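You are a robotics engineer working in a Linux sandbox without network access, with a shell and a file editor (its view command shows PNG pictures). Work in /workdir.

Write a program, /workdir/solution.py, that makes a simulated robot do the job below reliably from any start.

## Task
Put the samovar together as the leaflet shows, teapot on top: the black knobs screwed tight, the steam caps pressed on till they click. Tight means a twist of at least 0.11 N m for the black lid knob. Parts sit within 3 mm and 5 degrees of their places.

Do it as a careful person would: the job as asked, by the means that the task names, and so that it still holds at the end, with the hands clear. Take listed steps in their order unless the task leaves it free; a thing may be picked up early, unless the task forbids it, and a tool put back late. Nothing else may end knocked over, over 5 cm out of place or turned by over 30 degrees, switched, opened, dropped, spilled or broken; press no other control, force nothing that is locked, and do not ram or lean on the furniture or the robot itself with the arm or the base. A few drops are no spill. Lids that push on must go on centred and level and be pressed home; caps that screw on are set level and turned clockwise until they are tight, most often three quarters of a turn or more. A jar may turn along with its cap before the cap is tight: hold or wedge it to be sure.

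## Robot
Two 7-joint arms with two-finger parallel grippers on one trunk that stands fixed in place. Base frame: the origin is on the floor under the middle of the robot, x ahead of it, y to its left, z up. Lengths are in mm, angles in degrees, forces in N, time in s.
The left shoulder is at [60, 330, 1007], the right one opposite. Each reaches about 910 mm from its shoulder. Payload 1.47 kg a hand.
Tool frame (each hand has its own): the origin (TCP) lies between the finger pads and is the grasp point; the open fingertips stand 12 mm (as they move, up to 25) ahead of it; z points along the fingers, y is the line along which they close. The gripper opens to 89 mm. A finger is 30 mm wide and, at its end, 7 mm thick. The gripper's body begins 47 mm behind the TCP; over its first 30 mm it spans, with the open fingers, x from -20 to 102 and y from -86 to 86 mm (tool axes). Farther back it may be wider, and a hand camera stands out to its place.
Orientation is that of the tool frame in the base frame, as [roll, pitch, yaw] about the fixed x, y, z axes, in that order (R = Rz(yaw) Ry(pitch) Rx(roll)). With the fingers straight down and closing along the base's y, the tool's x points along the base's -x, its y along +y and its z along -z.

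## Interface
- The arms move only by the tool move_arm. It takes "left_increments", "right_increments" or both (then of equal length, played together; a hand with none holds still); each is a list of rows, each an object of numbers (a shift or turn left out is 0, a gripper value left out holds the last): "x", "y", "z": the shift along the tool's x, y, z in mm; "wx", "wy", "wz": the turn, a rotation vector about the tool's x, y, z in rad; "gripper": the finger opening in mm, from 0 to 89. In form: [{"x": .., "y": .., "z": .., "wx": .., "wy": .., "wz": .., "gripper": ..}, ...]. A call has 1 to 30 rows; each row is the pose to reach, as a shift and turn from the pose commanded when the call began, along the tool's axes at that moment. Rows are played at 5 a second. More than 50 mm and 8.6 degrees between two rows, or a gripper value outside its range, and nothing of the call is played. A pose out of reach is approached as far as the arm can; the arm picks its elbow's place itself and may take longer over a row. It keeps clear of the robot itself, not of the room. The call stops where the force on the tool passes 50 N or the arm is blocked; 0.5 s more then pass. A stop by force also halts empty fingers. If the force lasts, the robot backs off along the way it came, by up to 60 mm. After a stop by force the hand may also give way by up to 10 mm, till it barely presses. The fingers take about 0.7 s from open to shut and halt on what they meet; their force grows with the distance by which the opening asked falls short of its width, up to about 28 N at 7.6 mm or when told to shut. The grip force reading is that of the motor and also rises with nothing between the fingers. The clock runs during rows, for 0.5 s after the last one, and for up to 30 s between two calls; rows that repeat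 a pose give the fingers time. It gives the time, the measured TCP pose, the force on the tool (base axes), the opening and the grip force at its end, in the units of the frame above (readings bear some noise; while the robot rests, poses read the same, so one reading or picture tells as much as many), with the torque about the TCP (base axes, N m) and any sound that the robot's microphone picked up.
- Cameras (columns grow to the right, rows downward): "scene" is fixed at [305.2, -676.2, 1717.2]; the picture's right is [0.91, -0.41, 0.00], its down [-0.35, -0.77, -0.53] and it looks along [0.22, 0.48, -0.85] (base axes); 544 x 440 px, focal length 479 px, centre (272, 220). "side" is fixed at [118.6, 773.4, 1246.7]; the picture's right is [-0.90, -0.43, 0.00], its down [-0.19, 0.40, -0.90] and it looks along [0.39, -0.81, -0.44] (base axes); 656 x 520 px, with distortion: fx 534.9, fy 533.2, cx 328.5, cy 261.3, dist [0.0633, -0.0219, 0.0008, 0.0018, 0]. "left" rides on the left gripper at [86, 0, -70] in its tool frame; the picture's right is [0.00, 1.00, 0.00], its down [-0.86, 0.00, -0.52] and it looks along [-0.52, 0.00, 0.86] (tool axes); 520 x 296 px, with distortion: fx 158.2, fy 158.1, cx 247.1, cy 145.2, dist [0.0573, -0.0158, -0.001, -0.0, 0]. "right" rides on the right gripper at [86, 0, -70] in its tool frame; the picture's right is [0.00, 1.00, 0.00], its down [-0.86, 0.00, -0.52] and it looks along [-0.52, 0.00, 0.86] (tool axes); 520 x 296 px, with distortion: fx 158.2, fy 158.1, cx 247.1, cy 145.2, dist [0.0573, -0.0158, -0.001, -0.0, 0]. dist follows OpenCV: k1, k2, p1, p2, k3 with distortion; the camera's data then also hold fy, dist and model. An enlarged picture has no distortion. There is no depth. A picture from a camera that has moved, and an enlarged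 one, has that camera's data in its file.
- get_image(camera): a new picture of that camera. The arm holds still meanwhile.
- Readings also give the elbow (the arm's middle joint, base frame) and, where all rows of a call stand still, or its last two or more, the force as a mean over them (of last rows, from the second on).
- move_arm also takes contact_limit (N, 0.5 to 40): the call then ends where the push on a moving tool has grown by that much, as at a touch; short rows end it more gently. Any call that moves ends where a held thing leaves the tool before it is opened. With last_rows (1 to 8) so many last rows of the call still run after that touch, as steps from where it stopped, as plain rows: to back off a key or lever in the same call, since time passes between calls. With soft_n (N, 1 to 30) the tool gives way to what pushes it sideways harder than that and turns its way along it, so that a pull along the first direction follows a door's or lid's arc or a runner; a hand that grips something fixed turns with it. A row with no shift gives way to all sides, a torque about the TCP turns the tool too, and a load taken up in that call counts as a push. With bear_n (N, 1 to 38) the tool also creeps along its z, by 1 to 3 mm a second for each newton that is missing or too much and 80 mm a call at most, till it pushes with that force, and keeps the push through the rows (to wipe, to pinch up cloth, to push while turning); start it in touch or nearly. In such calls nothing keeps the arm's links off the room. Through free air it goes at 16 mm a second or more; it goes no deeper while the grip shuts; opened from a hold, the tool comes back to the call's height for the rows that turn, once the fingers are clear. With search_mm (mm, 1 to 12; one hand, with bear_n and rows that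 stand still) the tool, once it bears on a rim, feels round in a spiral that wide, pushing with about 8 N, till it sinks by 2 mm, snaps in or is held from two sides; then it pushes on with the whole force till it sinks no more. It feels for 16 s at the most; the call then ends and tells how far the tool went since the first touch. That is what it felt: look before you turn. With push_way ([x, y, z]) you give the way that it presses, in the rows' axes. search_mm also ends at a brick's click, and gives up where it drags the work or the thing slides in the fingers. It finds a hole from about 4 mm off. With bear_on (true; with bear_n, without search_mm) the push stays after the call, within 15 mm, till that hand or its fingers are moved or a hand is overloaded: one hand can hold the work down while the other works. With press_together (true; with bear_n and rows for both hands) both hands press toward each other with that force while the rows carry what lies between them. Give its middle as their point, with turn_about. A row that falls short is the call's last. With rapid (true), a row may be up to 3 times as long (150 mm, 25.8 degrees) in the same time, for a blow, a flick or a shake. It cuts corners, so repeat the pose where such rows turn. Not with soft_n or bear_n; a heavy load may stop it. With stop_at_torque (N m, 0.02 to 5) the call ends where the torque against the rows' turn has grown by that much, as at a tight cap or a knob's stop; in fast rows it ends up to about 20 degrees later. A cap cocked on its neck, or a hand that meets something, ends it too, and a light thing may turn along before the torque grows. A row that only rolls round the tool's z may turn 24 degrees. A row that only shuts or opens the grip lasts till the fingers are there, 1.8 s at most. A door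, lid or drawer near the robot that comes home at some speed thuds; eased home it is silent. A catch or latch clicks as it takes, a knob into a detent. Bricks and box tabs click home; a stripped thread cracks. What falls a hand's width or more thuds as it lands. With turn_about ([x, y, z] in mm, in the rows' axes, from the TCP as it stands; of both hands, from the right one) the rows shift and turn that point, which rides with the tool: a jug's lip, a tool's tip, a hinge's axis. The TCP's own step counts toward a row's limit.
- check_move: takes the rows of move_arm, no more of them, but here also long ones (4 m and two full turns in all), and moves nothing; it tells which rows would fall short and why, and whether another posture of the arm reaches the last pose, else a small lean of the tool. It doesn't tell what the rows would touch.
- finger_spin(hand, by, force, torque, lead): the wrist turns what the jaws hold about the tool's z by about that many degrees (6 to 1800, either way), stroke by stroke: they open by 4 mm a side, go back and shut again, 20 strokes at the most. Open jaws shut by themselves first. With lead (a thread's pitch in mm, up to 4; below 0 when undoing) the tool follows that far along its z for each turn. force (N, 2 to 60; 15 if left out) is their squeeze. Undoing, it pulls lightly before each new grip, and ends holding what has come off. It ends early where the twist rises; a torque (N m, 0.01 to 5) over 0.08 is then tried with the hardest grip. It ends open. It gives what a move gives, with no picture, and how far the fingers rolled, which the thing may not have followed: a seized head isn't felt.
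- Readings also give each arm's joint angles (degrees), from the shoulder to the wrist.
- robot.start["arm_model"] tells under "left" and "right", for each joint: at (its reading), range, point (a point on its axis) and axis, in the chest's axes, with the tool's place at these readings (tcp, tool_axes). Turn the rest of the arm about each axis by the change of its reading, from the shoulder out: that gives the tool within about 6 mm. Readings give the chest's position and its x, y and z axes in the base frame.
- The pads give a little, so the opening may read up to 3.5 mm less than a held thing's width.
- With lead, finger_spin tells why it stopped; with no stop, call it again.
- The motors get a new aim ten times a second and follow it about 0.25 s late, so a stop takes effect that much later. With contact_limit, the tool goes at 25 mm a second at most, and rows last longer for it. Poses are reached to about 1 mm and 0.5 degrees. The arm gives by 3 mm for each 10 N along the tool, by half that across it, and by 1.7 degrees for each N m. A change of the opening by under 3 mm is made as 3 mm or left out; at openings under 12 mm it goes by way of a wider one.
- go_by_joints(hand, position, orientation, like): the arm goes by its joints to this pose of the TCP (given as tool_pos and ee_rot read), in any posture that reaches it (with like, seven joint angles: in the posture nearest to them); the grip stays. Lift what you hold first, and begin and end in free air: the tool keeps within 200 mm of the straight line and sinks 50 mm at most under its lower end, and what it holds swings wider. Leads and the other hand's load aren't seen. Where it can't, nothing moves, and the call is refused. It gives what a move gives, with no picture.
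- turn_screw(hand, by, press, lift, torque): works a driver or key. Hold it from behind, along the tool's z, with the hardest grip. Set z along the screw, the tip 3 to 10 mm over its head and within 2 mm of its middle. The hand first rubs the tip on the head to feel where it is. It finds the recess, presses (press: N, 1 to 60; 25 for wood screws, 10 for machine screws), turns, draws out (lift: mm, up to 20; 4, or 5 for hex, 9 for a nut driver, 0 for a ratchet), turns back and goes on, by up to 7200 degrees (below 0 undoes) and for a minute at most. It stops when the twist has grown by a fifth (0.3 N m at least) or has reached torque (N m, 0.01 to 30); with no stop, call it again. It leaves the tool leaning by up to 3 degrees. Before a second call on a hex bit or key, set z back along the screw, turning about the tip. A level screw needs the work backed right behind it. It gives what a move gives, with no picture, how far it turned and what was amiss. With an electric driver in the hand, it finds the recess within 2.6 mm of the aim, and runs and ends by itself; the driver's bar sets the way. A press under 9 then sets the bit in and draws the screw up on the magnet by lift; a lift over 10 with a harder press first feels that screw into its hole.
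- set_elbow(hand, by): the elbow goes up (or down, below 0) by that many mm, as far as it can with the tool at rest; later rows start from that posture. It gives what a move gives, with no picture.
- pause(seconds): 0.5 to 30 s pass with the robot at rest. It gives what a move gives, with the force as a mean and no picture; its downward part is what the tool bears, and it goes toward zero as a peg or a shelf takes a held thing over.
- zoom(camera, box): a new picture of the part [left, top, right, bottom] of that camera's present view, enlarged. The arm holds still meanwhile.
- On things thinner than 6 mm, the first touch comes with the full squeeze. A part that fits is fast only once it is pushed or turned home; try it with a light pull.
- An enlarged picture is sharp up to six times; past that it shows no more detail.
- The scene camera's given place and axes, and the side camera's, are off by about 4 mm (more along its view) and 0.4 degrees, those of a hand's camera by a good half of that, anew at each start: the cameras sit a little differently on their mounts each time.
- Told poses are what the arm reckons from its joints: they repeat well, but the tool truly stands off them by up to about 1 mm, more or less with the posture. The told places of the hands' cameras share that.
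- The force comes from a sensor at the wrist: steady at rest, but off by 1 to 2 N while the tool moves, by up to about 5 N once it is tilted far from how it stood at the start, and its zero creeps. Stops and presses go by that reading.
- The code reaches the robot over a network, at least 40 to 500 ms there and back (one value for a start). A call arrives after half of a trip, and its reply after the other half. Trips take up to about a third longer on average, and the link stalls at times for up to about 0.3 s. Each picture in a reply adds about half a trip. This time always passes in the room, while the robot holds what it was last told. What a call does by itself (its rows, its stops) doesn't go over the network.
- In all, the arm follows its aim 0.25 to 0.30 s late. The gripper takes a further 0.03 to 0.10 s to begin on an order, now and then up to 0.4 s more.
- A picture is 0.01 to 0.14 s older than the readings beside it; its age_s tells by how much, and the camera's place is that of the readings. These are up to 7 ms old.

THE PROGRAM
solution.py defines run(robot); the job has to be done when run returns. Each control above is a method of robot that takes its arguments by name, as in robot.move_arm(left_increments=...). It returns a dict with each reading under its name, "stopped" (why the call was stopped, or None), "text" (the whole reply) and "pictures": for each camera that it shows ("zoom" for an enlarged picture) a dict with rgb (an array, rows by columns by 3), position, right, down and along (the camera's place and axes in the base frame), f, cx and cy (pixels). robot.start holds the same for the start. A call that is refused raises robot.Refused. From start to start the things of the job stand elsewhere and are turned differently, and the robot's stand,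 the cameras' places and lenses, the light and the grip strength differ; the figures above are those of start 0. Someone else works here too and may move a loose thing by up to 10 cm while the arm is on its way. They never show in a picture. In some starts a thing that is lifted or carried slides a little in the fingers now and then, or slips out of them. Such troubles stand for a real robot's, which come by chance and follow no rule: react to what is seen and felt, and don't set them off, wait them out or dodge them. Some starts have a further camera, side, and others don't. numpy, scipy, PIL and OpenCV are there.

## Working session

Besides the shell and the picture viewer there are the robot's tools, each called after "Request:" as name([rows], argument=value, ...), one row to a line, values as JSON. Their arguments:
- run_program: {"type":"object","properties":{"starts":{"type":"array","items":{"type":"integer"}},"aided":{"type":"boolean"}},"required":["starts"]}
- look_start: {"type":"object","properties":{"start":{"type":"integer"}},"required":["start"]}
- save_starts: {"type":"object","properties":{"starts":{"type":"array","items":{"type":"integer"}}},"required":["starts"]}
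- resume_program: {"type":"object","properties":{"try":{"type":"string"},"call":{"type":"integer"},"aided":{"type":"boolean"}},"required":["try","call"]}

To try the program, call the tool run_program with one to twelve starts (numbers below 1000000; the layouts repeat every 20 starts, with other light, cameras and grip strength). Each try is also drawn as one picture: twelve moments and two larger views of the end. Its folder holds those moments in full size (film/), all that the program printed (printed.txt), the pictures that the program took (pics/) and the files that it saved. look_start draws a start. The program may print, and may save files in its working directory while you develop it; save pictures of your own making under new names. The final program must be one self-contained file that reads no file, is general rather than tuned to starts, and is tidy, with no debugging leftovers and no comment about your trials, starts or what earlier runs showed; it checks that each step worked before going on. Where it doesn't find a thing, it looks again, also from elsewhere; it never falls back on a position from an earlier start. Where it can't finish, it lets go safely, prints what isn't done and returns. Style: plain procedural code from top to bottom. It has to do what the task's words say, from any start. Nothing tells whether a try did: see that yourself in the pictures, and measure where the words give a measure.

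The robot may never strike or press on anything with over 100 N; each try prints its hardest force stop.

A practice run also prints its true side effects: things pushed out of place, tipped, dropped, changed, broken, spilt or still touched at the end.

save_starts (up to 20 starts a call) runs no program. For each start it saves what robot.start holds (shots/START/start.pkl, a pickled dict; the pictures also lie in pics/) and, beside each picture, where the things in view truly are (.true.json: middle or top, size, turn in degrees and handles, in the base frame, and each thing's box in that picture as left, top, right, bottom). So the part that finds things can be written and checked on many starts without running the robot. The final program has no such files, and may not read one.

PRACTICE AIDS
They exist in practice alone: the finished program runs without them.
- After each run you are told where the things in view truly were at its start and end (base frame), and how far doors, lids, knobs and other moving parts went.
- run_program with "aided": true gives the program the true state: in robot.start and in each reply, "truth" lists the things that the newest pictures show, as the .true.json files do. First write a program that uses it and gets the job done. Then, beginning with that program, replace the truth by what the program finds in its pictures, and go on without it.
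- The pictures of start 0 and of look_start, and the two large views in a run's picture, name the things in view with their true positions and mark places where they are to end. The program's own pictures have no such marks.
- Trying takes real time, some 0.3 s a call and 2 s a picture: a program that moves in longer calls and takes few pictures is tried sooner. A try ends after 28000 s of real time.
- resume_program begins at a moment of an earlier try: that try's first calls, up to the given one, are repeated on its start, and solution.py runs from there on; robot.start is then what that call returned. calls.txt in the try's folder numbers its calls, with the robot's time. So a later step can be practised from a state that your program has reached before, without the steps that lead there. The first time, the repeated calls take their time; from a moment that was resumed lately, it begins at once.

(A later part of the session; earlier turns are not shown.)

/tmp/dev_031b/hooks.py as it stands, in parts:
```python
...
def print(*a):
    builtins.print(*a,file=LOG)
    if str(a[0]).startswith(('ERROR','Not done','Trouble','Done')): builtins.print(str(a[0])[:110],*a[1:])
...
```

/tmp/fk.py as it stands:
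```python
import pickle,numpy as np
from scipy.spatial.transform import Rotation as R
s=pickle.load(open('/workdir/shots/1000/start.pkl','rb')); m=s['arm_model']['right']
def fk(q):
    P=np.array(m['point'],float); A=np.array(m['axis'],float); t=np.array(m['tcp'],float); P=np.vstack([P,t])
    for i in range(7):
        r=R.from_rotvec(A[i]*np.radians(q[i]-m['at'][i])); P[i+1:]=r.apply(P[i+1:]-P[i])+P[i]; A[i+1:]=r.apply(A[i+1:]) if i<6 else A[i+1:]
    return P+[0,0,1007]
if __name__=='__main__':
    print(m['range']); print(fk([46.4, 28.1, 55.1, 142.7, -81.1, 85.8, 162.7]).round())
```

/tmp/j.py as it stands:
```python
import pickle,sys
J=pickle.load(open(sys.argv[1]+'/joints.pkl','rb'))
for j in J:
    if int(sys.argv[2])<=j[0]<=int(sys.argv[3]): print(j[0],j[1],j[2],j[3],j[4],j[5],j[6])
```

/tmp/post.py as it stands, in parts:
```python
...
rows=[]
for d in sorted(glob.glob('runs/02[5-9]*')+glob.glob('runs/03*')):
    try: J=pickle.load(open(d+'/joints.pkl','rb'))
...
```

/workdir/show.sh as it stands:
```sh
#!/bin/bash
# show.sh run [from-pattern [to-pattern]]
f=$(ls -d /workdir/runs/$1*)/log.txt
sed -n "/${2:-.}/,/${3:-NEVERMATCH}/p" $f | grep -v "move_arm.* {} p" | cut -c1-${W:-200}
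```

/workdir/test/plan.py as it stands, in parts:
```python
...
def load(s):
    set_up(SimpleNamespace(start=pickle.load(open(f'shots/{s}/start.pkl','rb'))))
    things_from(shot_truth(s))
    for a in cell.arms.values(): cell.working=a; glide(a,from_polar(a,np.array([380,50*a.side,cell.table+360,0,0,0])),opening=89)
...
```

```bash
cd /workdir && python /tmp/j.py runs/041_start147 136 156 | cut -c1-200; grep -m2 "out of reach" runs/041_start147/log.txt | cut -c1-700; grep -n "#149" runs/041_start147/log.txt | cut -c1-900; python - <<'E'
import pickle
s=pickle.load(open('/workdir/shots/1000/start.pkl','rb'))
for h in ('left','right'): print(s['arm_model'][h]['range'])
E
```

```text
137 move_arm right [470.7, -272.7, 871.4] [-164.0, -46.1, 51.8] [-13.8, 0.2, 1.3, 142.5, 63.9, 55.9, -118.1] [112.0, -342.1, 1300.0]
138 move_arm right [304.9, -620.6, 1100.8] [179.8, 0.1, -50.1] [-47.8, -18.6, -1.6, 113.7, -0.7, 85.0, 0.8] [29.8, -299.1, 1301.0]
139 go_by_joints right [304.6, -620.4, 1100.6] [179.8, -0.1, -50.3] [-2.9, -24.7, -36.4, 113.5, -14.5, 86.9, 14.4] [-26.0, -356.9, 1291.0]
140 move_arm left [614.9, 294.3, 978.4] [-179.7, 0.2, 20.1] [126.8, -61.4, -83.4, 89.3, -61.3, 96.5, 59.5] [254.1, 502.0, 1152.0]
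141 move_arm left [626.7, 63.2, 930.9] [180.0, 0.2, 8.0] [161.9, -65.7, -93.7, 73.2, -65.5, 93.7, 63.1] [331.2, 364.0, 1124.0]
142 move_arm left [628.4, 65.1, 930.9] [-180.0, -0.3, 8.0] [161.5, -65.6, -93.7, 73.6, -65.9, 93.3, 63.1] [330.9, 365.1, 1125.0]
144 move_arm left [629.0, 63.5, 909.4] [-179.9, -0.3, 8.0] [161.2, -67.0, -94.9, 75.3, -66.9, 91.2, 63.7] [334.0, 367.8, 1117.0]
145 move_arm left [629.0, 63.7, 877.1] [-180.0, 0.2, 8.0] [160.5, -69.2, -96.7, 77.5, -68.1, 88.4, 64.4] [338.0, 372.8, 1105.1]
146 move_arm left [628.9, 63.8, 877.3] [-180.0, 0.2, 8.0] [160.4, -69.2, -96.7, 77.5, -68.1, 88.4, 64.4] [338.0, 372.8, 1105.1]
147 move_arm left [628.3, 63.8, 922.6] [-179.9, 0.2, 7.9] [161.8, -65.8, -94.8, 73.7, -65.3, 92.5, 62.9] [332.0, 363.9, 1123.2]
149 move_arm left [621.3, 61.9, 1073.0] [-179.9, 0.2, 7.5] [176.1, -56.1, -93.8, 46.5, -61.8, 110.3, 54.1] [307.9, 294.0, 1168.1]
150 pause left [621.4, 61.8, 1072.8] [180.0, 0.2, 7.5] [176.1, -56.1, -93.7, 46.6, -61.8, 110.3, 54.1] [307.9, 295.0, 1168.1]
151 move_arm left [621.0, 64.0, 1077.1] [179.5, 0.1, 7.5] [175.5, -55.8, -93.3, 46.7, -61.4, 110.2, 54.0] [307.0, 297.0, 1168.9]
152 move_arm left [629.5, 64.7, 922.3] [179.8, 0.1, 8.0] [161.6, -65.4, -95.4, 73.8, -64.8, 91.9, 62.7] [330.9, 365.0, 1124.1]
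154 move_arm left [629.4, 65.1, 892.9] [179.9, 0.1, 8.0] [160.7, -67.2, -96.9, 76.5, -66.1, 88.9, 63.6] [334.9, 371.1, 1115.0]
155 move_arm left [629.8, 64.7, 877.3] [179.9, 0.1, 8.1] [160.4, -68.2, -97.9, 77.6, -66.9, 87.4, 64.0] [336.1, 373.3, 1109.1]
156 move_arm left [629.9, 64.5, 877.6] [179.9, 0.1, 8.1] [160.4, -68.2, -97.9, 77.6, -66.9, 87.4, 64.0] [336.1, 373.3, 1109.1]
    #149 t316 move_arm left n16 {} p[621.3, 61.9, 1073.0] F[0.3, 0.0, -1.5] T[0.01, 0.04, 0.0] o44.0 g28.1  {'left hand out of reach, approached as far as the arm can': 'row 7 (row 7: joint 1 at its end (1 is at the shoulder); short by 26.0 mm and 0.0 degrees)'}
    #151 t318 move_arm left n2 {'contact_limit': 12} p[621.0, 64.0, 1077.1] F[0.4, 0.1, -1.5] T[-0.02, 0.06, -0.01] o44.0 g27.6  {'left hand out of reach, approached as far as the arm can': 'row 1 (row 1: joint 1 at its end (1 is at the shoulder); short by 26.0 mm and 0.0 degrees)'}
65:    #149 t316 move_arm left n16 {} p[621.3, 61.9, 1073.0] F[0.3, 0.0, -1.5] T[0.01, 0.04, 0.0] o44.0 g28.1  {'left hand out of reach, approached as far as the arm can': 'row 7 (row 7: joint 1 at its end (1 is at the shoulder); short by 26.0 mm and 0.0 degrees)'}
67:  recover #149
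[[-175.0, 175.0], [-116.0, 118.0], [-175.0, 175.0], [-3.0, 181.0], [-175.0, 175.0], [-95.0, 178.0], [-175.0, 175.0]]
[[-175.0, 175.0], [-116.0, 118.0], [-175.0, 175.0], [-3.0, 181.0], [-175.0, 175.0], [-95.0, 178.0], [-175.0, 175.0]]
```

```bash
cd /workdir && grep -n "out of reach" runs/041_start*/log.txt | cut -c1-120 | head -20;  grep -n "out of reach" runs/041_start150/log.txt | cut -c1-600 | head; W=250 ./show.sh 041_start150 | grep -n -B8 -A3 "Trouble" | cut -c1-250
```

```text
runs/041_start147/log.txt:65:    #149 t316 move_arm left n16 {} p[621.3, 61.9, 1073.0] F[0.3, 0.0, -1.5] T[0.01, 0.04, 0
runs/041_start147/log.txt:69:    #151 t318 move_arm left n2 {'contact_limit': 12} p[621.0, 64.0, 1077.1] F[0.4, 0.1, -1.
runs/041_start147/log.txt:77:    #187 t389 move_arm left n16 {} p[621.5, 61.7, 1072.7] F[0.3, 0.0, -1.8] T[-0.01, 0.04, 
runs/041_start147/log.txt:81:    #189 t392 move_arm left n2 {'contact_limit': 12} p[621.6, 62.8, 1076.7] F[-0.1, 0.0, -1
runs/041_start147/log.txt:89:    #224 t461 move_arm left n17 {} p[621.0, 60.3, 1073.1] F[0.4, -0.2, -1.7] T[0.01, 0.06, 
runs/041_start147/log.txt:93:    #226 t464 move_arm left n2 {'contact_limit': 12} p[620.7, 61.2, 1074.8] F[0.1, 0.1, -1.
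runs/041_start147/log.txt:101:    #261 t534 move_arm left n20 {} p[619.0, 62.2, 1078.6] F[-0.3, -0.1, -1.8] T[-0.01, -0.
runs/041_start147/log.txt:105:    #263 t536 move_arm left n2 {'contact_limit': 12} p[618.8, 63.3, 1081.8] F[0.2, -0.2, -
runs/041_start147/log.txt:113:    #298 t605 move_arm left n20 {} p[621.7, 59.2, 1069.4] F[0.0, -0.5, -1.9] T[0.04, -0.01
runs/041_start147/log.txt:117:    #300 t608 move_arm left n2 {'contact_limit': 12} p[622.7, 60.7, 1073.1] F[0.1, -0.1, -
runs/041_start147/log.txt:126:    #337 t679 move_arm left n20 {} p[621.4, 59.9, 1074.3] F[0.4, -0.1, -1.8] T[0.0, 0.05, 
runs/041_start147/log.txt:130:    #339 t682 move_arm left n2 {'contact_limit': 12} p[621.0, 60.7, 1077.7] F[0.2, -0.3, -
runs/041_start147/log.txt:138:    #374 t751 move_arm left n20 {} p[623.1, 58.5, 1064.8] F[0.1, -0.5, -1.9] T[0.06, 0.01,
runs/041_start147/log.txt:141:    #376 t754 move_arm left n2 {'contact_limit': 12} p[622.5, 58.9, 1068.4] F[0.0, -0.5, -
runs/041_start150/log.txt:27:    #68 t175 move_arm left n5 {} p[255.1, -126.6, 894.0] F[0.1, 0.1, -0.3] T[0.0, 0.02, 0.0
27:    #68 t175 move_arm left n5 {} p[255.1, -126.6, 894.0] F[0.1, 0.1, -0.3] T[0.0, 0.02, 0.0] o52.1 g0.1  {'left hand out of reach, approached as far as the arm can': 'row 2 (row 2: joint 1 at its end (1 is at the shoulder); short by 7.0 mm and 0.0 degrees)'}
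19-  look_for knob 8 False [575.7 195.1 740.0 | az 8.0 lean 0.0] L0 2s
20-  look_for cap 8 False [322.5 207.0 740.0 | az 4.0 lean 0.0] L0 1s
21-  look_for cap 8 False [316.1 22.6 740.0 | az 0.0 lean 0.0] L0 1s
22-  look_for lid 2 False [419.7 121.1 740.0 | az 0.3 lean 0.0] L0 1s
23-  look_for teapot 2 False [332.8 -416.7 740.0 | az -153.1 lean 0.0] L0 1s
24-  stock3 #64 missing []
25-  == state 0 at call 64
26-STEP plug final  left [258.1 -133.3 799.6 | az 177.8 lean 0.0] [387.6 -59.1 875.2 | az -179.9 lean 0.0] [ 26. -40. -52. 112. -31.  95.  30.] real 271
27:Trouble with the tap plug: the left hand fell short
28-  recover #68
29-    #69 t177 pause left n0 {'seconds': 1} p[255.4, -126.4, 894.2] F[0.15, 0.16, -0.11] T[-0.01, 0.05, -0.01] o52.1 g0.1  
30-    #70 t180 move_arm left n2 {'contact_limit': 12} p[255.2, -126.0, 954.7] F[0.0, 0.2, -0.2] T[-0.02, 0.01, 0.01] o52.1 g0.1  
```

```bash
cd /workdir && grep -n -A12 "^def park" /tmp/final_036.py; grep -n -A6 "^def wound" /tmp/final_036.py; grep -n "EASY_JOINTS =" /tmp/final_036.py; grep -n -B1 -A2 "wound(" /tmp/final_036.py | head -30; cat > /tmp/post2.py <<'E'
import pickle,glob,sys,numpy as np
for pat in sys.argv[1:]:
    print(pat)
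    for d in sorted(glob.glob('runs/'+pat+'*')):
        try: J=pickle.load(open(d+'/joints.pkl','rb'))
        except Exception: continue
        out=[]
        for hand in ('left','right'):
            A=np.array([j[5] for j in J if j[2]==hand and j[3][2]<1070])
            out.append('%s flip %3d J1max %4.0f J3 %4.0f..%4.0f gbj %d'%(hand[0],((A[:,1]<-5)&(abs(A[:,2])>88)).sum(),A[:,0].max(),A[:,2].min(),A[:,2].max(),sum(j[1]=='go_by_joints' and j[2]==hand for j in J)))
        print(' ',d[-3:],' | '.join(out))
E
python /tmp/post2.py 039 041
```

```text
853:def park(arm):
854-    """Take the hand out to the side, with the arm in an easy posture."""
855-    for distance, heading in ((380, 50), (440, 40), (400, 60)):
856-        travel(arm, from_polar(arm, np.array([distance, heading * arm.side, cell.table + 360, 0, 0, 0])))
857-        if not wound(arm) or unwind(arm):
858-            break
859-    cell.working = None
860-
861-
862-# ---------------------------------------------------------------- finding things by their colours
863-
864-HIDDEN, BLUE, SHADE, DARK, LIGHT, YELLOW, RED, BROWN, GREEN = range(9)
865-# How much a pixel of each of these kinds speaks for a material.
837:def wound(arm):
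838-    return abs(arm.joints[2]) > 40
839-
840-
841-def unwind(arm):
842-    """Set the elbow upright again. Tells whether the arm found a way."""
843-    angles = Rotation.from_matrix(arm.pose[:3, :3]).as_euler("xyz", degrees=True)
518:EASY_JOINTS = [-50, -25, 0, 115, 0, 88, 0]
836-
837:def wound(arm):
838-    return abs(arm.joints[2]) > 40
839-
--
856-        travel(arm, from_polar(arm, np.array([distance, heading * arm.side, cell.table + 360, 0, 0, 0])))
857:        if not wound(arm) or unwind(arm):
858-            break
859-    cell.working = None
--
1796-    thing.pose, arm.grip = move.end if thing.seated else move.start, grip
1797:    if wound(arm):
1798-        park(arm)
1799-    travel(arm, thing.pose @ grip.over, grip.wide)
039
  117 l flip  12 J1max   57 J3  -49.. 116 gbj 3 | r flip   0 J1max   22 J3   -5.. 132 gbj 3
  135 l flip   0 J1max   62 J3  -53.. 134 gbj 2 | r flip  15 J1max   15 J3   -9.. 100 gbj 1
  136 l flip   0 J1max   89 J3  -64..  29 gbj 3 | r flip  10 J1max   34 J3    5.. 123 gbj 4
  137 l flip   0 J1max   61 J3  -34..  72 gbj 1 | r flip   0 J1max   25 J3   20.. 122 gbj 2
  138 l flip   0 J1max   55 J3  -38..  35 gbj 2 | r flip  13 J1max   38 J3   -1.. 130 gbj 1
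  139 l flip   0 J1max   56 J3  -20..  47 gbj 1 | r flip  94 J1max   30 J3   11.. 121 gbj 4
  140 l flip  17 J1max   43 J3  -35.. 149 gbj 2 | r flip   0 J1max   43 J3  -41..  68 gbj 3
  141 l flip   0 J1max   68 J3  -41..   8 gbj 1 | r flip   0 J1max   12 J3   -0.. 108 gbj 3
  142 l flip  27 J1max  131 J3  -81.. 130 gbj 3 | r flip  12 J1max   32 J3   23.. 118 gbj 0
  143 l flip   0 J1max   52 J3  -29..  32 gbj 0 | r flip  18 J1max   31 J3  -23.. 130 gbj 2
  144 l flip   0 J1max  140 J3 -128..  51 gbj 1 | r flip  21 J1max   37 J3   20.. 129 gbj 2
  145 l flip   0 J1max   66 J3  -48..  46 gbj 1 | r flip  72 J1max   33 J3   -2.. 117 gbj 1
041
  139 l flip   0 J1max   80 J3  -64..  13 gbj 2 | r flip  26 J1max  153 J3 -146..  44 gbj 5
  141 l flip  22 J1max  174 J3 -118..   8 gbj 0 | r flip   0 J1max   52 J3  -56..  44 gbj 3
  146 l flip  97 J1max  169 J3 -118..  -9 gbj 1 | r flip   0 J1max   43 J3  -16..  57 gbj 4
  147 l flip  82 J1max  176 J3 -107..  -6 gbj 1 | r flip   0 J1max   69 J3  -21..  68 gbj 3
  148 l flip   0 J1max   92 J3  -58..  25 gbj 2 | r flip   0 J1max   68 J3  -80..  40 gbj 3
  149 l flip   0 J1max   56 J3  -45..   9 gbj 2 | r flip   2 J1max   86 J3 -100..  72 gbj 4
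  150 l flip   3 J1max  176 J3  -93..  36 gbj 2 | r flip   0 J1max   38 J3  -24..  42 gbj 3
  151 l flip 152 J1max  172 J3 -110..  -1 gbj 1 | r flip   0 J1max   62 J3  -58..  63 gbj 3
  152 l flip  33 J1max  161 J3 -116..  22 gbj 3 | r flip   0 J1max   75 J3  -63..  44 gbj 4
  153 l flip   0 J1max   89 J3  -74..  51 gbj 3 | r flip   0 J1max   42 J3  -26..  32 gbj 2
  154 l flip   0 J1max   57 J3  -36..  -4 gbj 1 | r flip   0 J1max   44 J3  -49..  55 gbj 1
  155 l flip   3 J1max  161 J3 -131..  54 gbj 4 | r flip   0 J1max   58 J3  -35..  40 gbj 5
```

```bash
cd /workdir && python /tmp/j.py runs/041_start147 0 100 | cut -c1-150 | awk '{print}' | head -75
```

```text
1 move_arm right [389.5, -452.6, 1106.0] [-179.8, 0.1, 40.7] [20.4, -28.7, -29.9, 116.7, -13.8, 88.9, -46.8] [-24.9, -389.9, 1285.8]
2 move_arm right [303.7, -620.6, 1100.2] [-179.8, -0.1, -49.8] [-5.1, -24.3, -35.0, 113.8, -13.5, 86.5, 12.9] [-24.0, -352.9, 1291.9]
3 move_arm left [266.3, 176.6, 1080.8] [-178.3, -14.3, -43.9] [20.0, -58.0, 9.1, 144.5, 10.7, 79.0, -18.6] [-150.9, 398.0, 1205.9]
4 move_arm left [262.1, 178.5, 1080.6] [179.8, -14.9, -37.0] [18.1, -59.9, 9.9, 145.3, 12.2, 79.6, -13.5] [-159.1, 392.1, 1199.0]
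6 move_arm left [552.8, 161.8, 1080.5] [-179.7, -15.0, -19.1] [4.2, -4.1, 14.2, 107.3, 1.0, 61.6, -0.9] [89.1, 315.1, 1303.2]
8 move_arm left [474.7, 425.6, 1080.7] [179.7, -15.1, 13.1] [-10.6, -22.5, -2.1, 125.0, -0.7, 62.3, 0.7] [-2.8, 319.9, 1298.0]
10 move_arm left [254.0, 413.6, 1079.7] [179.9, -14.9, 23.5] [-17.1, -67.8, -2.8, 148.4, -3.8, 84.6, 4.9] [-180.9, 259.0, 1165.9]
12 move_arm left [303.2, 620.9, 1100.3] [-179.8, -0.1, 50.1] [-26.6, -20.2, -18.8, 114.1, -6.6, 85.1, 6.3] [4.1, 320.9, 1298.9]
13 go_by_joints left [302.9, 620.8, 1100.3] [-179.8, -0.1, 50.1] [-2.6, -25.1, -36.7, 113.7, -14.9, 87.0, 14.3] [-27.0, 357.0, 1289.9]
14 move_arm right [261.1, -195.9, 1079.6] [179.9, -14.8, 33.6] [31.6, -60.9, 1.1, 146.5, 1.3, 79.6, -1.3] [-137.1, -450.1, 1195.0]
16 move_arm right [553.4, -180.0, 1079.9] [180.0, -14.9, 17.1] [21.9, -4.9, -4.8, 108.4, -0.4, 61.5, 0.1] [86.9, -324.2, 1302.9]
18 move_arm right [474.7, -442.0, 1079.5] [-179.8, -15.3, -15.5] [7.2, -23.1, -18.5, 124.5, -9.3, 62.5, 7.8] [-6.8, -355.1, 1296.0]
19 move_arm right [475.9, -442.9, 1080.6] [179.9, -14.8, -14.9] [7.3, -22.5, -18.7, 123.7, -9.2, 63.1, 7.0] [-3.0, -355.0, 1296.9]
21 move_arm right [256.1, -430.6, 1081.0] [179.7, -14.8, -27.0] [-4.9, -67.0, -9.8, 147.1, -13.7, 85.4, 16.6] [-188.9, -316.8, 1169.0]
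23 move_arm right [425.6, -75.4, 1035.7] [-179.9, 30.0, -105.1] [0.3, -22.7, 22.2, 133.6, 40.1, 54.7, 107.4] [-8.9, -310.9, 1296.0]
25 move_arm right [433.1, 7.6, 1000.1] [180.0, -30.1, -60.3] [13.6, 20.0, 49.1, 94.9, -39.7, 91.1, 129.6] [179.1, -259.9, 1270.8]
27 move_arm right [469.2, -16.8, 1057.8] [179.9, 19.9, -10.2] [-9.1, 31.6, 59.1, 74.0, -10.0, 99.6, 57.9] [240.9, -313.0, 1243.1]
29 move_arm right [420.4, -30.4, 998.2] [180.0, -35.0, 39.7] [-10.4, -31.2, 49.7, 144.1, 50.1, 28.7, -36.2] [-53.9, -268.1, 1274.9]
31 move_arm right [440.5, -47.4, 1120.6] [-179.9, -0.1, 84.6] [-21.7, 0.4, 58.5, 91.4, -0.2, 88.4, -47.8] [104.1, -299.1, 1300.1]
33 move_arm right [404.4, 27.9, 1040.5] [-179.8, 24.8, 134.8] [-2.3, 14.6, 67.5, 98.2, -36.6, 87.2, -63.7] [154.8, -285.0, 1285.0]
35 move_arm right [490.9, -11.8, 1005.2] [179.9, -25.0, 179.7] [-5.9, 49.2, 68.1, 64.6, -24.4, 106.5, -125.4] [298.0, -305.9, 1184.2]
37 move_arm right [484.4, -451.4, 1062.6] [-170.0, -0.5, 40.4] [-69.3, -0.6, 50.1, 100.4, 5.9, 88.3, -60.4] [108.3, -344.8, 1300.1]
38 move_arm right [304.9, -620.9, 1099.7] [-179.9, -0.1, -49.8] [-92.6, -23.5, 33.4, 113.8, 12.9, 86.2, -12.4] [92.0, -255.1, 1293.0]
39 go_by_joints right [305.0, -621.1, 1099.7] [-179.9, 0.0, -49.7] [-2.6, -24.7, -36.8, 113.6, -14.4, 86.7, 13.7] [-26.0, -358.1, 1291.0]
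40 move_arm left [483.6, 293.0, 1063.1] [-165.0, 8.8, -84.2] [35.1, -21.8, -20.2, 125.1, -22.9, 65.9, -62.1] [19.0, 380.8, 1296.9]
41 move_arm left [378.6, -2.1, 1035.5] [-179.8, 30.1, 173.8] [61.6, -18.3, -6.3, 132.1, -32.3, 49.8, -113.3] [44.9, 370.1, 1302.1]
43 move_arm left [462.5, 3.9, 1001.2] [-179.7, -30.2, -141.8] [47.5, 18.4, -24.9, 91.6, 33.8, 88.2, -125.1] [168.9, 244.0, 1269.9]
45 move_arm left [444.3, -37.0, 1057.8] [180.0, 20.0, -91.3] [72.8, 28.2, -33.8, 68.3, -0.2, 100.6, -50.8] [140.1, 169.9, 1245.0]
47 move_arm left [422.2, 10.3, 998.3] [179.9, -35.0, -41.5] [74.0, -21.0, -33.7, 143.9, -28.4, 20.6, 20.7] [70.1, 400.0, 1296.1]
49 move_arm left [409.7, -12.0, 1121.1] [-179.7, 0.0, 3.7] [74.9, 4.1, -32.1, 87.5, 2.0, 89.3, 46.6] [104.2, 274.0, 1295.8]
51 move_arm left [477.8, 35.0, 1040.6] [179.9, 25.0, 53.5] [63.8, 12.2, -44.5, 95.4, 32.5, 84.8, 67.3] [137.2, 258.0, 1285.1]
53 move_arm left [451.1, -57.8, 1004.6] [-180.0, -24.8, 98.5] [75.5, 43.9, -46.7, 58.4, 12.6, 105.9, 133.4] [153.8, 118.0, 1193.0]
55 move_arm left [295.8, 137.7, 957.6] [-157.5, 1.4, 9.0] [122.4, -38.9, -61.8, 130.6, -34.9, 96.1, 86.9] [186.9, 444.0, 1250.8]
56 move_arm left [285.5, 177.3, 914.5] [-179.8, 20.0, -73.5] [126.3, -67.4, -64.2, 140.0, -50.3, 107.0, 18.1] [253.0, 513.0, 1141.1]
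58 move_arm left [309.8, 221.8, 914.3] [-179.9, 20.0, 16.4] [95.7, -66.5, -66.4, 142.6, -38.1, 89.1, 77.1] [134.2, 584.1, 1142.9]
60 move_arm left [303.4, 620.9, 1100.1] [-179.9, 0.0, 49.8] [57.3, -70.4, -48.2, 107.9, -54.0, 119.7, 52.4] [-50.0, 574.1, 1138.0]
61 move_arm right [312.2, -383.0, 928.7] [179.8, 14.8, -54.5] [2.6, -32.3, -19.8, 150.2, -0.9, 72.0, 41.5] [-54.0, -352.9, 1280.9]
63 move_arm right [315.2, -362.1, 928.9] [179.9, 14.8, 35.3] [23.1, -32.7, -20.7, 149.6, -18.7, 75.5, -21.6] [-39.9, -393.1, 1280.1]
65 move_arm right [350.5, -194.3, 844.7] [180.0, 7.8, 22.3] [33.9, -11.4, -9.1, 149.8, -1.9, 49.4, 4.1] [59.1, -341.2, 1304.1]
67 move_arm right [350.3, -194.8, 827.2] [-179.9, 8.1, 24.4] [34.0, -8.7, -9.3, 150.7, -1.7, 46.1, 1.8] [70.2, -333.0, 1304.0]
68 move_arm right [346.3, -196.4, 802.0] [-179.9, 8.1, 24.4] [34.0, -5.3, -9.2, 152.6, -1.1, 40.7, 1.4] [84.9, -322.9, 1304.0]
69 move_arm right [346.3, -196.3, 802.2] [-179.9, 8.1, 23.9] [34.0, -5.4, -9.2, 152.6, -1.0, 40.7, 1.8] [84.9, -322.9, 1304.0]
70 move_arm right [346.8, -196.5, 847.1] [-179.9, 8.0, 23.9] [33.4, -12.5, -8.6, 150.3, -2.1, 50.1, 2.6] [53.9, -344.0, 1303.8]
72 move_arm right [300.3, -97.1, 912.6] [178.6, 5.4, 145.1] [61.0, -25.0, -13.6, 150.3, -13.7, 52.8, -88.5] [33.2, -404.1, 1294.1]
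73 move_arm right [334.5, -9.3, 917.1] [-179.8, 8.4, 179.0] [69.4, -9.1, -16.7, 136.5, -12.8, 48.1, -118.1] [75.1, -332.1, 1304.1]
76 move_arm right [334.4, -10.5, 904.7] [-179.9, 8.8, 179.5] [69.2, -8.4, -16.7, 138.1, -13.4, 45.4, -117.9] [76.8, -329.0, 1304.1]
77 pause right [334.5, -10.4, 904.9] [-180.0, 8.8, 179.5] [69.2, -8.4, -16.7, 138.1, -13.4, 45.4, -117.9] [76.8, -329.0, 1304.1]
78 move_arm right [334.7, -9.9, 878.0] [-180.0, 8.9, 179.5] [68.7, -5.3, -16.6, 140.0, -13.4, 40.4, -117.6] [82.0, -313.9, 1303.1]
79 pause right [334.8, -9.9, 878.0] [-180.0, 8.9, 179.5] [68.7, -5.3, -16.6, 140.0, -13.3, 40.4, -117.7] [82.0, -313.9, 1303.1]
80 pause right [334.8, -9.9, 878.0] [-180.0, 8.9, 179.5] [68.7, -5.3, -16.6, 140.0, -13.3, 40.4, -117.7] [82.0, -313.9, 1303.1]
81 move_arm right [334.8, -10.0, 877.9] [-180.0, 8.9, 179.5] [68.7, -5.3, -16.6, 140.0, -13.3, 40.4, -117.7] [82.0, -313.9, 1303.1]
82 move_arm right [326.5, -9.3, 928.4] [-180.0, 8.9, 179.5] [68.7, -11.3, -14.9, 136.7, -13.3, 49.8, -117.3] [70.0, -341.9, 1304.0]
84 move_arm right [328.0, -122.4, 896.0] [176.7, -3.9, 61.6] [42.0, -23.8, -3.5, 153.7, -4.2, 45.2, -19.9] [10.0, -379.1, 1295.9]
85 move_arm right [372.4, -197.3, 857.2] [-176.6, 6.1, -77.1] [13.1, -17.8, 7.7, 155.9, 12.9, 38.3, 87.9] [19.1, -331.8, 1302.1]
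86 move_arm right [474.2, -180.0, 816.6] [179.7, 8.0, -105.0] [6.9, 6.9, 11.0, 137.9, 10.7, 31.7, 113.8] [143.9, -310.1, 1292.0]
88 move_arm right [474.7, -179.9, 803.5] [179.7, 8.0, -105.0] [7.0, 8.9, 10.9, 138.2, 10.6, 29.4, 113.6] [153.9, -308.0, 1289.1]
89 move_arm right [474.7, -176.7, 782.2] [-179.8, 8.3, -104.9] [7.5, 12.1, 11.0, 138.8, 10.7, 25.0, 113.6] [169.9, -304.8, 1282.9]
90 move_arm right [474.7, -176.7, 782.4] [-179.8, 8.3, -104.9] [7.5, 12.1, 11.0, 138.8, 10.7, 25.0, 113.6] [169.9, -304.8, 1282.9]
91 move_arm right [474.4, -176.8, 827.8] [-179.8, 8.2, -105.0] [7.4, 5.2, 10.8, 137.9, 10.8, 32.8, 114.3] [135.8, -309.8, 1293.9]
93 move_arm right [358.7, -212.7, 827.1] [-179.7, 8.5, 15.1] [10.6, -8.4, 10.3, 150.2, 3.6, 46.5, 2.9] [65.9, -318.9, 1304.0]
95 move_arm right [358.7, -212.4, 797.3] [-179.7, 8.1, 15.5] [10.5, -3.6, 10.6, 151.8, 2.8, 39.8, 3.2] [90.9, -315.2, 1302.8]
96 move_arm right [358.9, -212.6, 782.4] [-179.7, 8.1, 15.5] [10.4, -0.8, 10.6, 152.2, 2.0, 36.7, 3.8] [105.0, -312.1, 1301.0]
97 move_arm right [359.0, -212.5, 782.4] [-179.7, 8.1, 15.5] [10.4, -0.8, 10.6, 152.1, 2.1, 36.7, 3.8] [105.0, -312.1, 1301.0]
98 move_arm right [365.9, -210.9, 828.6] [-179.7, 8.1, 15.5] [10.5, -7.5, 10.4, 149.1, 3.3, 46.4, 2.7] [71.0, -318.0, 1304.1]
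99 move_arm right [420.0, -353.2, 802.8] [-179.8, 11.8, 91.7] [2.6, -1.8, -2.0, 150.5, -22.1, 33.2, -72.4] [102.9, -330.0, 1302.1]
```

```bash
cd /workdir && cat test/flip.py | head -60; cat test/fk.py | head -40; cat dev/hooks.py
```

```text
exec(open('dev/load.py').read())
def revive(v): return dict(v,arm=SimpleNamespace(tint=v['tint'],hand=v['hand name']))
for run in sorted(glob.glob('runs/019*')+glob.glob('runs/0[2-9]*')):
    try: V=pickle.load(open(f'{run}/views.pkl','rb'))
    except Exception as e: continue
    for e in V:
        if e[1]=='examine' and e[2]=='teapot':
            views,pose=[revive(v) for v in e[3]],e[4]; cell.table=pose[2,3]; cell.top=e[6]
            known=[SimpleNamespace(name=n,pose=p) for n,p in e[5]]
            sc=scenes_of(views,known)
            print(run,[desc(g) for g in guesses(sc,'teapot',False)[:4]],[lean(v['camera']@turn(x=180)).round() for v in views])
            for f in (0,180):
                p,sh=lay_on_edges(views,'teapot',pose@turn(z=f),8,known); t,c=agreement(sc,'teapot',p,np.zeros((1,3)))
                print('  ',f,desc(p),'share %.3f colour %.3f'%(sh,t[0]/(c[0]+15)))
        if e[1]=='stock' and not e[2]:
            views=[revive(v) for v in e[3]]; sc=scenes_of(views,known)
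            for f in (0,180):
                p,sh=lay_on_edges(views,'teapot',pose@turn(z=f),8,known); t,c=agreement(sc,'teapot',p,np.zeros((1,3)))
                print('  survey',f,desc(p),'share %.3f colour %.3f'%(sh,t[0]/(c[0]+15)))
exec(open('dev/load.py').read())
S=pickle.load(open('/workdir/shots/0/start.pkl','rb'))
def fk(hand,q):
    m=S['arm_model'][hand]; T=np.eye(4); pts=[]; axs=[]
    for at,p,a,v in zip(m['at'],m['point'],m['axis'],q):
        p=np.array(p); pts.append(place(T,p)+(0,0,1007)); axs.append(T[:3,:3]@a)
        T=T@shift(*p)@turn(*np.array(a)*(v-at))@shift(*-p)
    return np.array(pts),np.array(axs),place(T,m['tcp'])+(0,0,1007)
ARM={h:SimpleNamespace(side=s,shoulder=np.array([60,330*s,1007.]),shunned=[]) for h,s in(('left',1),('right',-1))}
def pose_of(j):
    P=shift(*j[3]); P[:3,:3]=Rotation.from_euler('xyz',j[4],degrees=True).as_matrix(); return P
if __name__=='__main__':
    rows=[]
    for f in sorted(glob.glob('runs/02[0-3]*/joints.pkl')):
        for j in pickle.load(open(f,'rb')):
            P=pose_of(j); pts,axs,tcp=fk(j[2],j[5]); sp,roll,bend,J=posture(ARM[j[2]],P)
            rows.append((f[5:16],j[0],length(tcp-P[:3,3]),180-lean(P),length(pts[5]-J[1]),pts[5][2],J[1][2],pts[3][2],J[-1][2],length(pts[3]-J[-1]),*j[5]))
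    A=np.array([r[2:] for r in rows]); print(len(A),'fk err',A[:,0].max())
    for lo,hi in((0,10),(10,25),(25,45),(45,70),(70,180)):
        k=(A[:,1]>=lo)&(A[:,1]<hi)
        if k.any(): print(lo,hi,k.sum(),'wrist err',np.percentile(A[k,2],[50,90,99,100]),'dz',np.percentile(A[k,3]-A[k,4],[0,1,10,50,90]),'real z',np.percentile(A[k,3],[0,1,10,50]),'elbow err',np.percentile(A[k,7],[50,90,99]),'elbow z',np.percentile(A[k,5],[0,1,10,50]))
    seen=set()
    for i in np.argsort(A[:,3]):
        if rows[i][0] not in seen and len(seen)<30: seen.add(rows[i][0]); print(rows[i][:2],A[i,1:].round())

# ---- development hooks
import os,builtins
LOG=open('log.txt','w',buffering=1)
def print(*a):
    builtins.print(*a,file=LOG)
    if str(a[0]).startswith(('ERROR','Not done','Trouble','Done')): builtins.print(str(a[0])[:110],*a[1:])
DEV=SimpleNamespace(joints=[],n=0,calls=0,views=[],truth=[],label='')
STD={'stopped','text','pictures','truth','time_s','chest position','chest axes'}
class Proxy:
    def __init__(s,r): s.r=r; s.start=r.start; s.Refused=r.Refused
    def __getattr__(s,name):
        f=getattr(s.r,name)
        def g(**kw):
            r=f(**kw); DEV.calls+=1; DEV.last=r
            if r.get('truth') is not None and name in('zoom','get_image'): DEV.truth=r['truth']
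            if 'left_tool_pos' in r:
                h='left' if 'left_increments' in kw or kw.get('hand')=='left' else 'right' if 'right_increments' in kw or kw.get('hand')=='right' else (cell.working.hand if cell.working else 'left')
                DEV.joints.append((DEV.calls,name,h,r[h+'_tool_pos'],r[h+'_ee_rot'],r[h+'_joint angles'],r[h+'_elbow'],r['time_s']))
                rows=kw.get(h+'_increments',[]); opt={k:v for k,v in kw.items() if 'incr' not in k}
                extra={k:v for k,v in r.items() if k not in STD and not k.startswith(('head pan','left_','right_','left j','right j','stopped in'))}
                if opt.get('seconds')==0.5: pass
                elif name!='zoom' and set(opt)-{'stop_at_torque'} or r['stopped'] or extra or name!='move_arm' and name!='zoom':
                    print(f"    #{DEV.calls} t{r['time_s']:.0f} {name} {h} n{len(rows)} {opt} p{r[h+'_tool_pos']} F{r.get(h+'_mean force',r[h+'_contact_force'])} T{r[h+'_torque']} o{r[h+'_opening']} g{r[h+'_grip_force']}",(r['stopped'] or '').split('; the commanded')[0].replace('the force on the tool changed by as much as was asked','touch')[:200],extra or '',*([r[h+'_joint angles'],r[h+'_elbow']] if name=='set_elbow' else []))
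            return r
        return g
_fit=fit; _bf=best_fit
def strip(view): return {k:v for k,v in view.items() if k not in('slopes','edge maps','kinds','arm')}|{'hand name':view['arm'].hand,'tint':view['arm'].tint}
def log_fit(who,view,solids,pose,p,share,screens):
    DEV.n+=1; d=difference(pose,p)
    print(f"  fit{DEV.n} #{DEV.calls} {who} {DEV.label} share {share:.2f} d{d} -> {desc(p)}")
    overlay(view,[(solids,p,screens)],1,f"{DEV.n} {who} {DEV.label} {share:.2f}").save(f'fit{DEV.n:03d}.jpg',quality=88)
    DEV.views.append((DEV.n,who,DEV.label,strip(view),pose,p,cell.working.pose if cell.working else None))
def fit(view,solids,pose,freedom,screens=(),search=0.0,about=None):
    p,share=_fit(view,solids,pose,freedom,screens,search,about)
    who=sys._getframe(1).f_code.co_name
    if who not in('fit_mount','<listcomp>','<genexpr>'): log_fit(who,view,solids,pose,p,share,screens)
    return p,share
def best_fit(view,solids,poses,*a):
    p,share=_bf(view,solids,poses,*a); who=sys._getframe(1).f_code.co_name
    if who!='fit_spin' or len(poses)>1: log_fit(who,view,solids,poses[0],p,share,a[1])
    return p,share
_lf=look_for
def look_for(thing,views,fallen=False):
    t=time.time(); _lf(thing,views,fallen); print('  look_for',thing.name,len(views),fallen,'NONE' if thing.missing else desc(thing.pose)+' L%.0f'%lean(thing.pose),'%.0fs'%(time.time()-t))
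    if len(views)<3 and views:
        DEV.n+=1; sheet([overlay(v,[] if thing.missing else [(SHAPES[thing.name],thing.pose)],1,f'{DEV.n} examine') for v in views],f'fit{DEV.n:03d}.jpg')
        DEV.views.append((DEV.n,'examine',thing.name,[strip(v) for v in views],thing.pose,[(t.name,t.pose) for t in accounted(thing)],cell.top))
_ts=take_stock
def take_stock(views,fallen):
    before=[(t.name,t.pose,t.missing,t.fitted,t.seated) for t in cell.things]
    _ts(views,fallen); DEV.n+=1; print(f'  stock{DEV.n} #{DEV.calls} missing',[t.name for t in cell.things if t.missing])
    sheet([overlay(v,[(SHAPES[t.name],t.pose) for t in accounted()],1) for v in views[-8:]],f'fit{DEV.n:03d}.jpg',1570)
    DEV.views.append((DEV.n,'stock',fallen,[strip(v) for v in views],before,cell.top,None))
_take=take
def take(move):
    DEV.label=move.thing.name; print('STEP',move.thing.name,'final' if move.goal.host else 'relay','seated'*move.thing.seated,move.arm.hand,desc(move.start@move.grip.pose),desc(move.end@move.grip.pose),move.arm.joints.round(),'real %.0f'%(time.time()-DEV.t0))
    _take(move)
_ds=do_step
def do_step(task):
    i=[t is task for t in LEAFLET].index(True); save_state(i); r=_ds(task); show_truth(task.name); return r
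_rec=recover
def recover(move,goal):
    print('  recover #%d'%DEV.calls); _rec(move,goal)
_fa=find_aloft
def find_aloft(name,views,goal,known):
    t=time.time(); p=_fa(name,views,goal,known); DEV.n+=1
    print(f'  aloft{DEV.n} #{DEV.calls}',name,len(views),'NONE' if p is None else desc(inverse(cell.boiler.pose)@p)+' L%.0f'%lean(p),'%.0fs'%(time.time()-t)); show_truth(name)
    solids=[item for thing in known if thing.fitted for item in posed(SHAPES[thing.name],thing.pose)]
    sheet([overlay(v,[] if p is None else [(SHAPES[name],p,solids)],1,f'{DEV.n} aloft {name}') for v in views],f'fit{DEV.n:03d}.jpg')
    DEV.views.append((DEV.n,'aloft',name,[strip(v) for v in views],p,[(t.name,t.pose,t.fitted) for t in known],(cell.top,cell.table,cell.boiler.pose,{k:v for k,v in vars(goal).items() if k not in('step','fasten')})))
    return p
_st=screw_tight
def screw_tight(arm):
    n=DEV.calls; _st(arm); print('  tight after',DEV.calls-n,'calls',arm.torque,arm.force)
def save_state(tag):
    st={k:v for k,v in vars(cell).items() if k!='robot'}
    pickle.dump((st,DEV.calls),open(f'state_{tag}.pkl','wb')); print(f'  == state {tag} at call {DEV.calls}')
def load_state(robot,path):
    st,DEV.calls=pickle.load(open(path,'rb')); vars(cell).update(st); cell.robot=robot; cell.heard=''; note(robot.start)
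def show_truth(*names):
    for t in DEV.truth:
        if NAMES.get(t['name']) in names: print('     truth',NAMES[t['name']],t['centre'],'yaw',t['yaw'],'tilt',t['tilt'],t['foot_top_z'])
_fm=fit_mount
def fit_mount(views,boiler):
    m,p,s=_fm(views,boiler); print('  fit_mount',len(views),'views share %.2f'%s,difference(np.eye(4),m),desc(p))
    DEV.views.append((0,'mount','',[strip(view) for view in views],m,p,None))
    return m,p,s
_ca=caught
def caught(arm,goal,hanging):
    z=arm.pose[2,3]; f=(hanging-steady_force(arm))@goal.way; r=_ca(arm,goal,hanging); print(f'  caught {goal.name} {r} pull {f:.2f} lowered {z-arm.pose[2,3]:.1f}'); return r
```

```bash
cd /workdir && sed -i "s#sorted(glob.glob('runs/02\[5-9\]\*')+glob.glob('runs/03\*'))#sorted(glob.glob('runs/02[5-9]*')+glob.glob('runs/03*')+glob.glob('runs/04*'))#" /tmp/post.py && python /tmp/post.py | cut -c1-170 | head -50; grep -h set_elbow runs/041_start146/log.txt | cut -c1-200 | head
```

```text
778
J2<0 0 22 mean 0.1 sd 0.4 max 0.7
J2<0 20 30 mean -0.1 sd 0.4 max 1.0
J2<0 40 6 mean -0.2 sd 0.1 max 0.4
J2<0 60 11 mean 0.0 sd 0.4 max 0.7
J2<0 80 38 mean 0.2 sd 1.2 max 6.0
J2<0 100 59 mean 0.1 sd 1.3 max 6.5
J2<0 120 20 mean -0.7 sd 1.7 max 4.4
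J2<0 140 2 mean -0.3 sd 0.1 max 0.5
J2>0 0 199 mean -0.1 sd 0.4 max 1.8
J2>0 20 244 mean -0.1 sd 0.4 max 1.4
J2>0 40 124 mean -0.1 sd 0.4 max 1.6
J2>0 60 18 mean 0.3 sd 0.4 max 1.0
J2>0 80 3 mean 0.0 sd 0.1 max 0.1
J2>0 100 2 mean -0.1 sd 0.2 max 0.2
027_start80 280 sight right [-126.  -41.  122.   74.   42.   83.   88.] -0.09 1210.0
027_start80 479 sight left [-120.  -50.  135.   61.   23.   59.   25.] -0.08 1166.0
027_start81 307 sight right [-96. -29. 106.  99.  29.  74.  92.] -0.18 1256.1
027_start82 297 sight left [-75. -16.  94. 112.  25.  66.  98.] -0.22 1287.9
027_start84 217 sight left [-101.  -33.  117.   89.   30.   76.  -77.] 0.66 1241.0
027_start90 430 sight right [-103.  -50.  100.   82.   48.   96.   -2.] -0.3 1189.9
027_start91 257 sight left [-68. -41.  89. 104.  41.  80. 104.] 0.05 1230.0
029_start105 197 sight right [-93. -48.  94.  91.  48.  87.  88.] -1.08 1199.2
029_start109 623 sight right [-111.  -33.  112.   91.   31.   77.   85.] -0.68 1240.8
029_start111 222 sight left [-69. -36.  93. 104.  37.  77. 106.] 0.84 1242.1
029_start94 307 sight right [-106.  -48.  100.   85.   47.   87.   84.] -1.55 1197.9
029_start95 385 sight right [-64.  -9.  74. 121.  46.  64.  77.] 0.19 1298.1
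029_start99 208 sight right [-98. -49. 104.  78.  39.  89. 100.] 0.04 1190.1
030_start94 308 sight right [-106.  -48.   99.   85.   47.   86.   84.] -1.49 1198.1
031_start112 218 sight left [-32.  -6.  64. 118.  14.  61. 116.] -0.27 1300.9
031_start112 414 sight right [-93. -40. 106.  88.  41.  89.   9.] 0.4 1219.9
031_start114 337 sight right [-109.  -38.  111.   87.   36.   80.   89.] -0.31 1226.1
031_start115 544 sight right [-108.  -38.  116.   83.   36.   88.    6.] 0.06 1222.9
031_start119 245 sight right [-113.  -37.  137.   72.   33.   77.  -67.] -1.18 1216.9
031_start120 365 sight right [-120.  -51.  105.   74.   56.   91.   82.] -0.22 1181.9
031_start121 385 sight left [-108.  -35.  135.   82.   16.   59.   30.] -0.73 1224.8
031_start122 358 sight left [ -29.   -4.   68.  119.   -3.   58. -125.] -0.17 1300.9
039_start139 342 sight right [-94. -42. 101.  91.  50.  81.  92.] 6.46 1215.9
039_start140 431 sight left [-127.  -46.  149.   62.   10.   56.   32.] -0.47 1179.0
039_start142 371 sight left [ -34.   -9.   71.  121.    4.   55. -144.] -0.55 1299.1
039_start143 408 sight right [-105.  -43.  108.   83.   41.   91.    4.] -0.4 1210.1
039_start145 198 sight right [-92. -49.  93.  92.  49.  86.  87.] -0.08 1197.1
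041_start141 405 sight left [ 174.  -54. -102.   78.  -68.   82.   69.] -0.29 1169.0
041_start146 255 sight left [168. -68. -81.  78. -70. 103. -21.] 0.01 1124.8
041_start151 202 sight left [151. -30. -96. 105. -32.  74. 155.] 0.31 1258.2
041_start152 222 sight left [118. -16. -79. 118. -10.  60. 134.] -0.48 1292.2
36 [('104', 28), ('105', 74), ('109', 128), ('111', 152), ('t92', 3), ('t93', 5), ('t94', 109), ('t95', 44), ('t96', 0), ('t97', 0), ('t98', 12), ('t99', 88), ('112', 41)
    #100 t232 set_elbow right n0 {'hand': 'right', 'by': 33.394954356083645} p[586.7, -160.5, 850.6] F[0.4, 0.3, 0.0] T[-0.03, 0.03, 0.05] o31.9 g0.0   [-27.4, 29.7, 35.9, 111.6, 34.4, 47.4, -36.3] [2
    #103 t237 set_elbow right n0 {'hand': 'right', 'by': 30.530072106051193} p[586.4, -188.6, 850.1] F[0.6, 0.4, 0.3] T[-0.04, 0.04, 0.08] o31.9 g0.1   [-32.8, 35.0, 32.1, 110.1, 51.6, 58.9, -123.5] [
```

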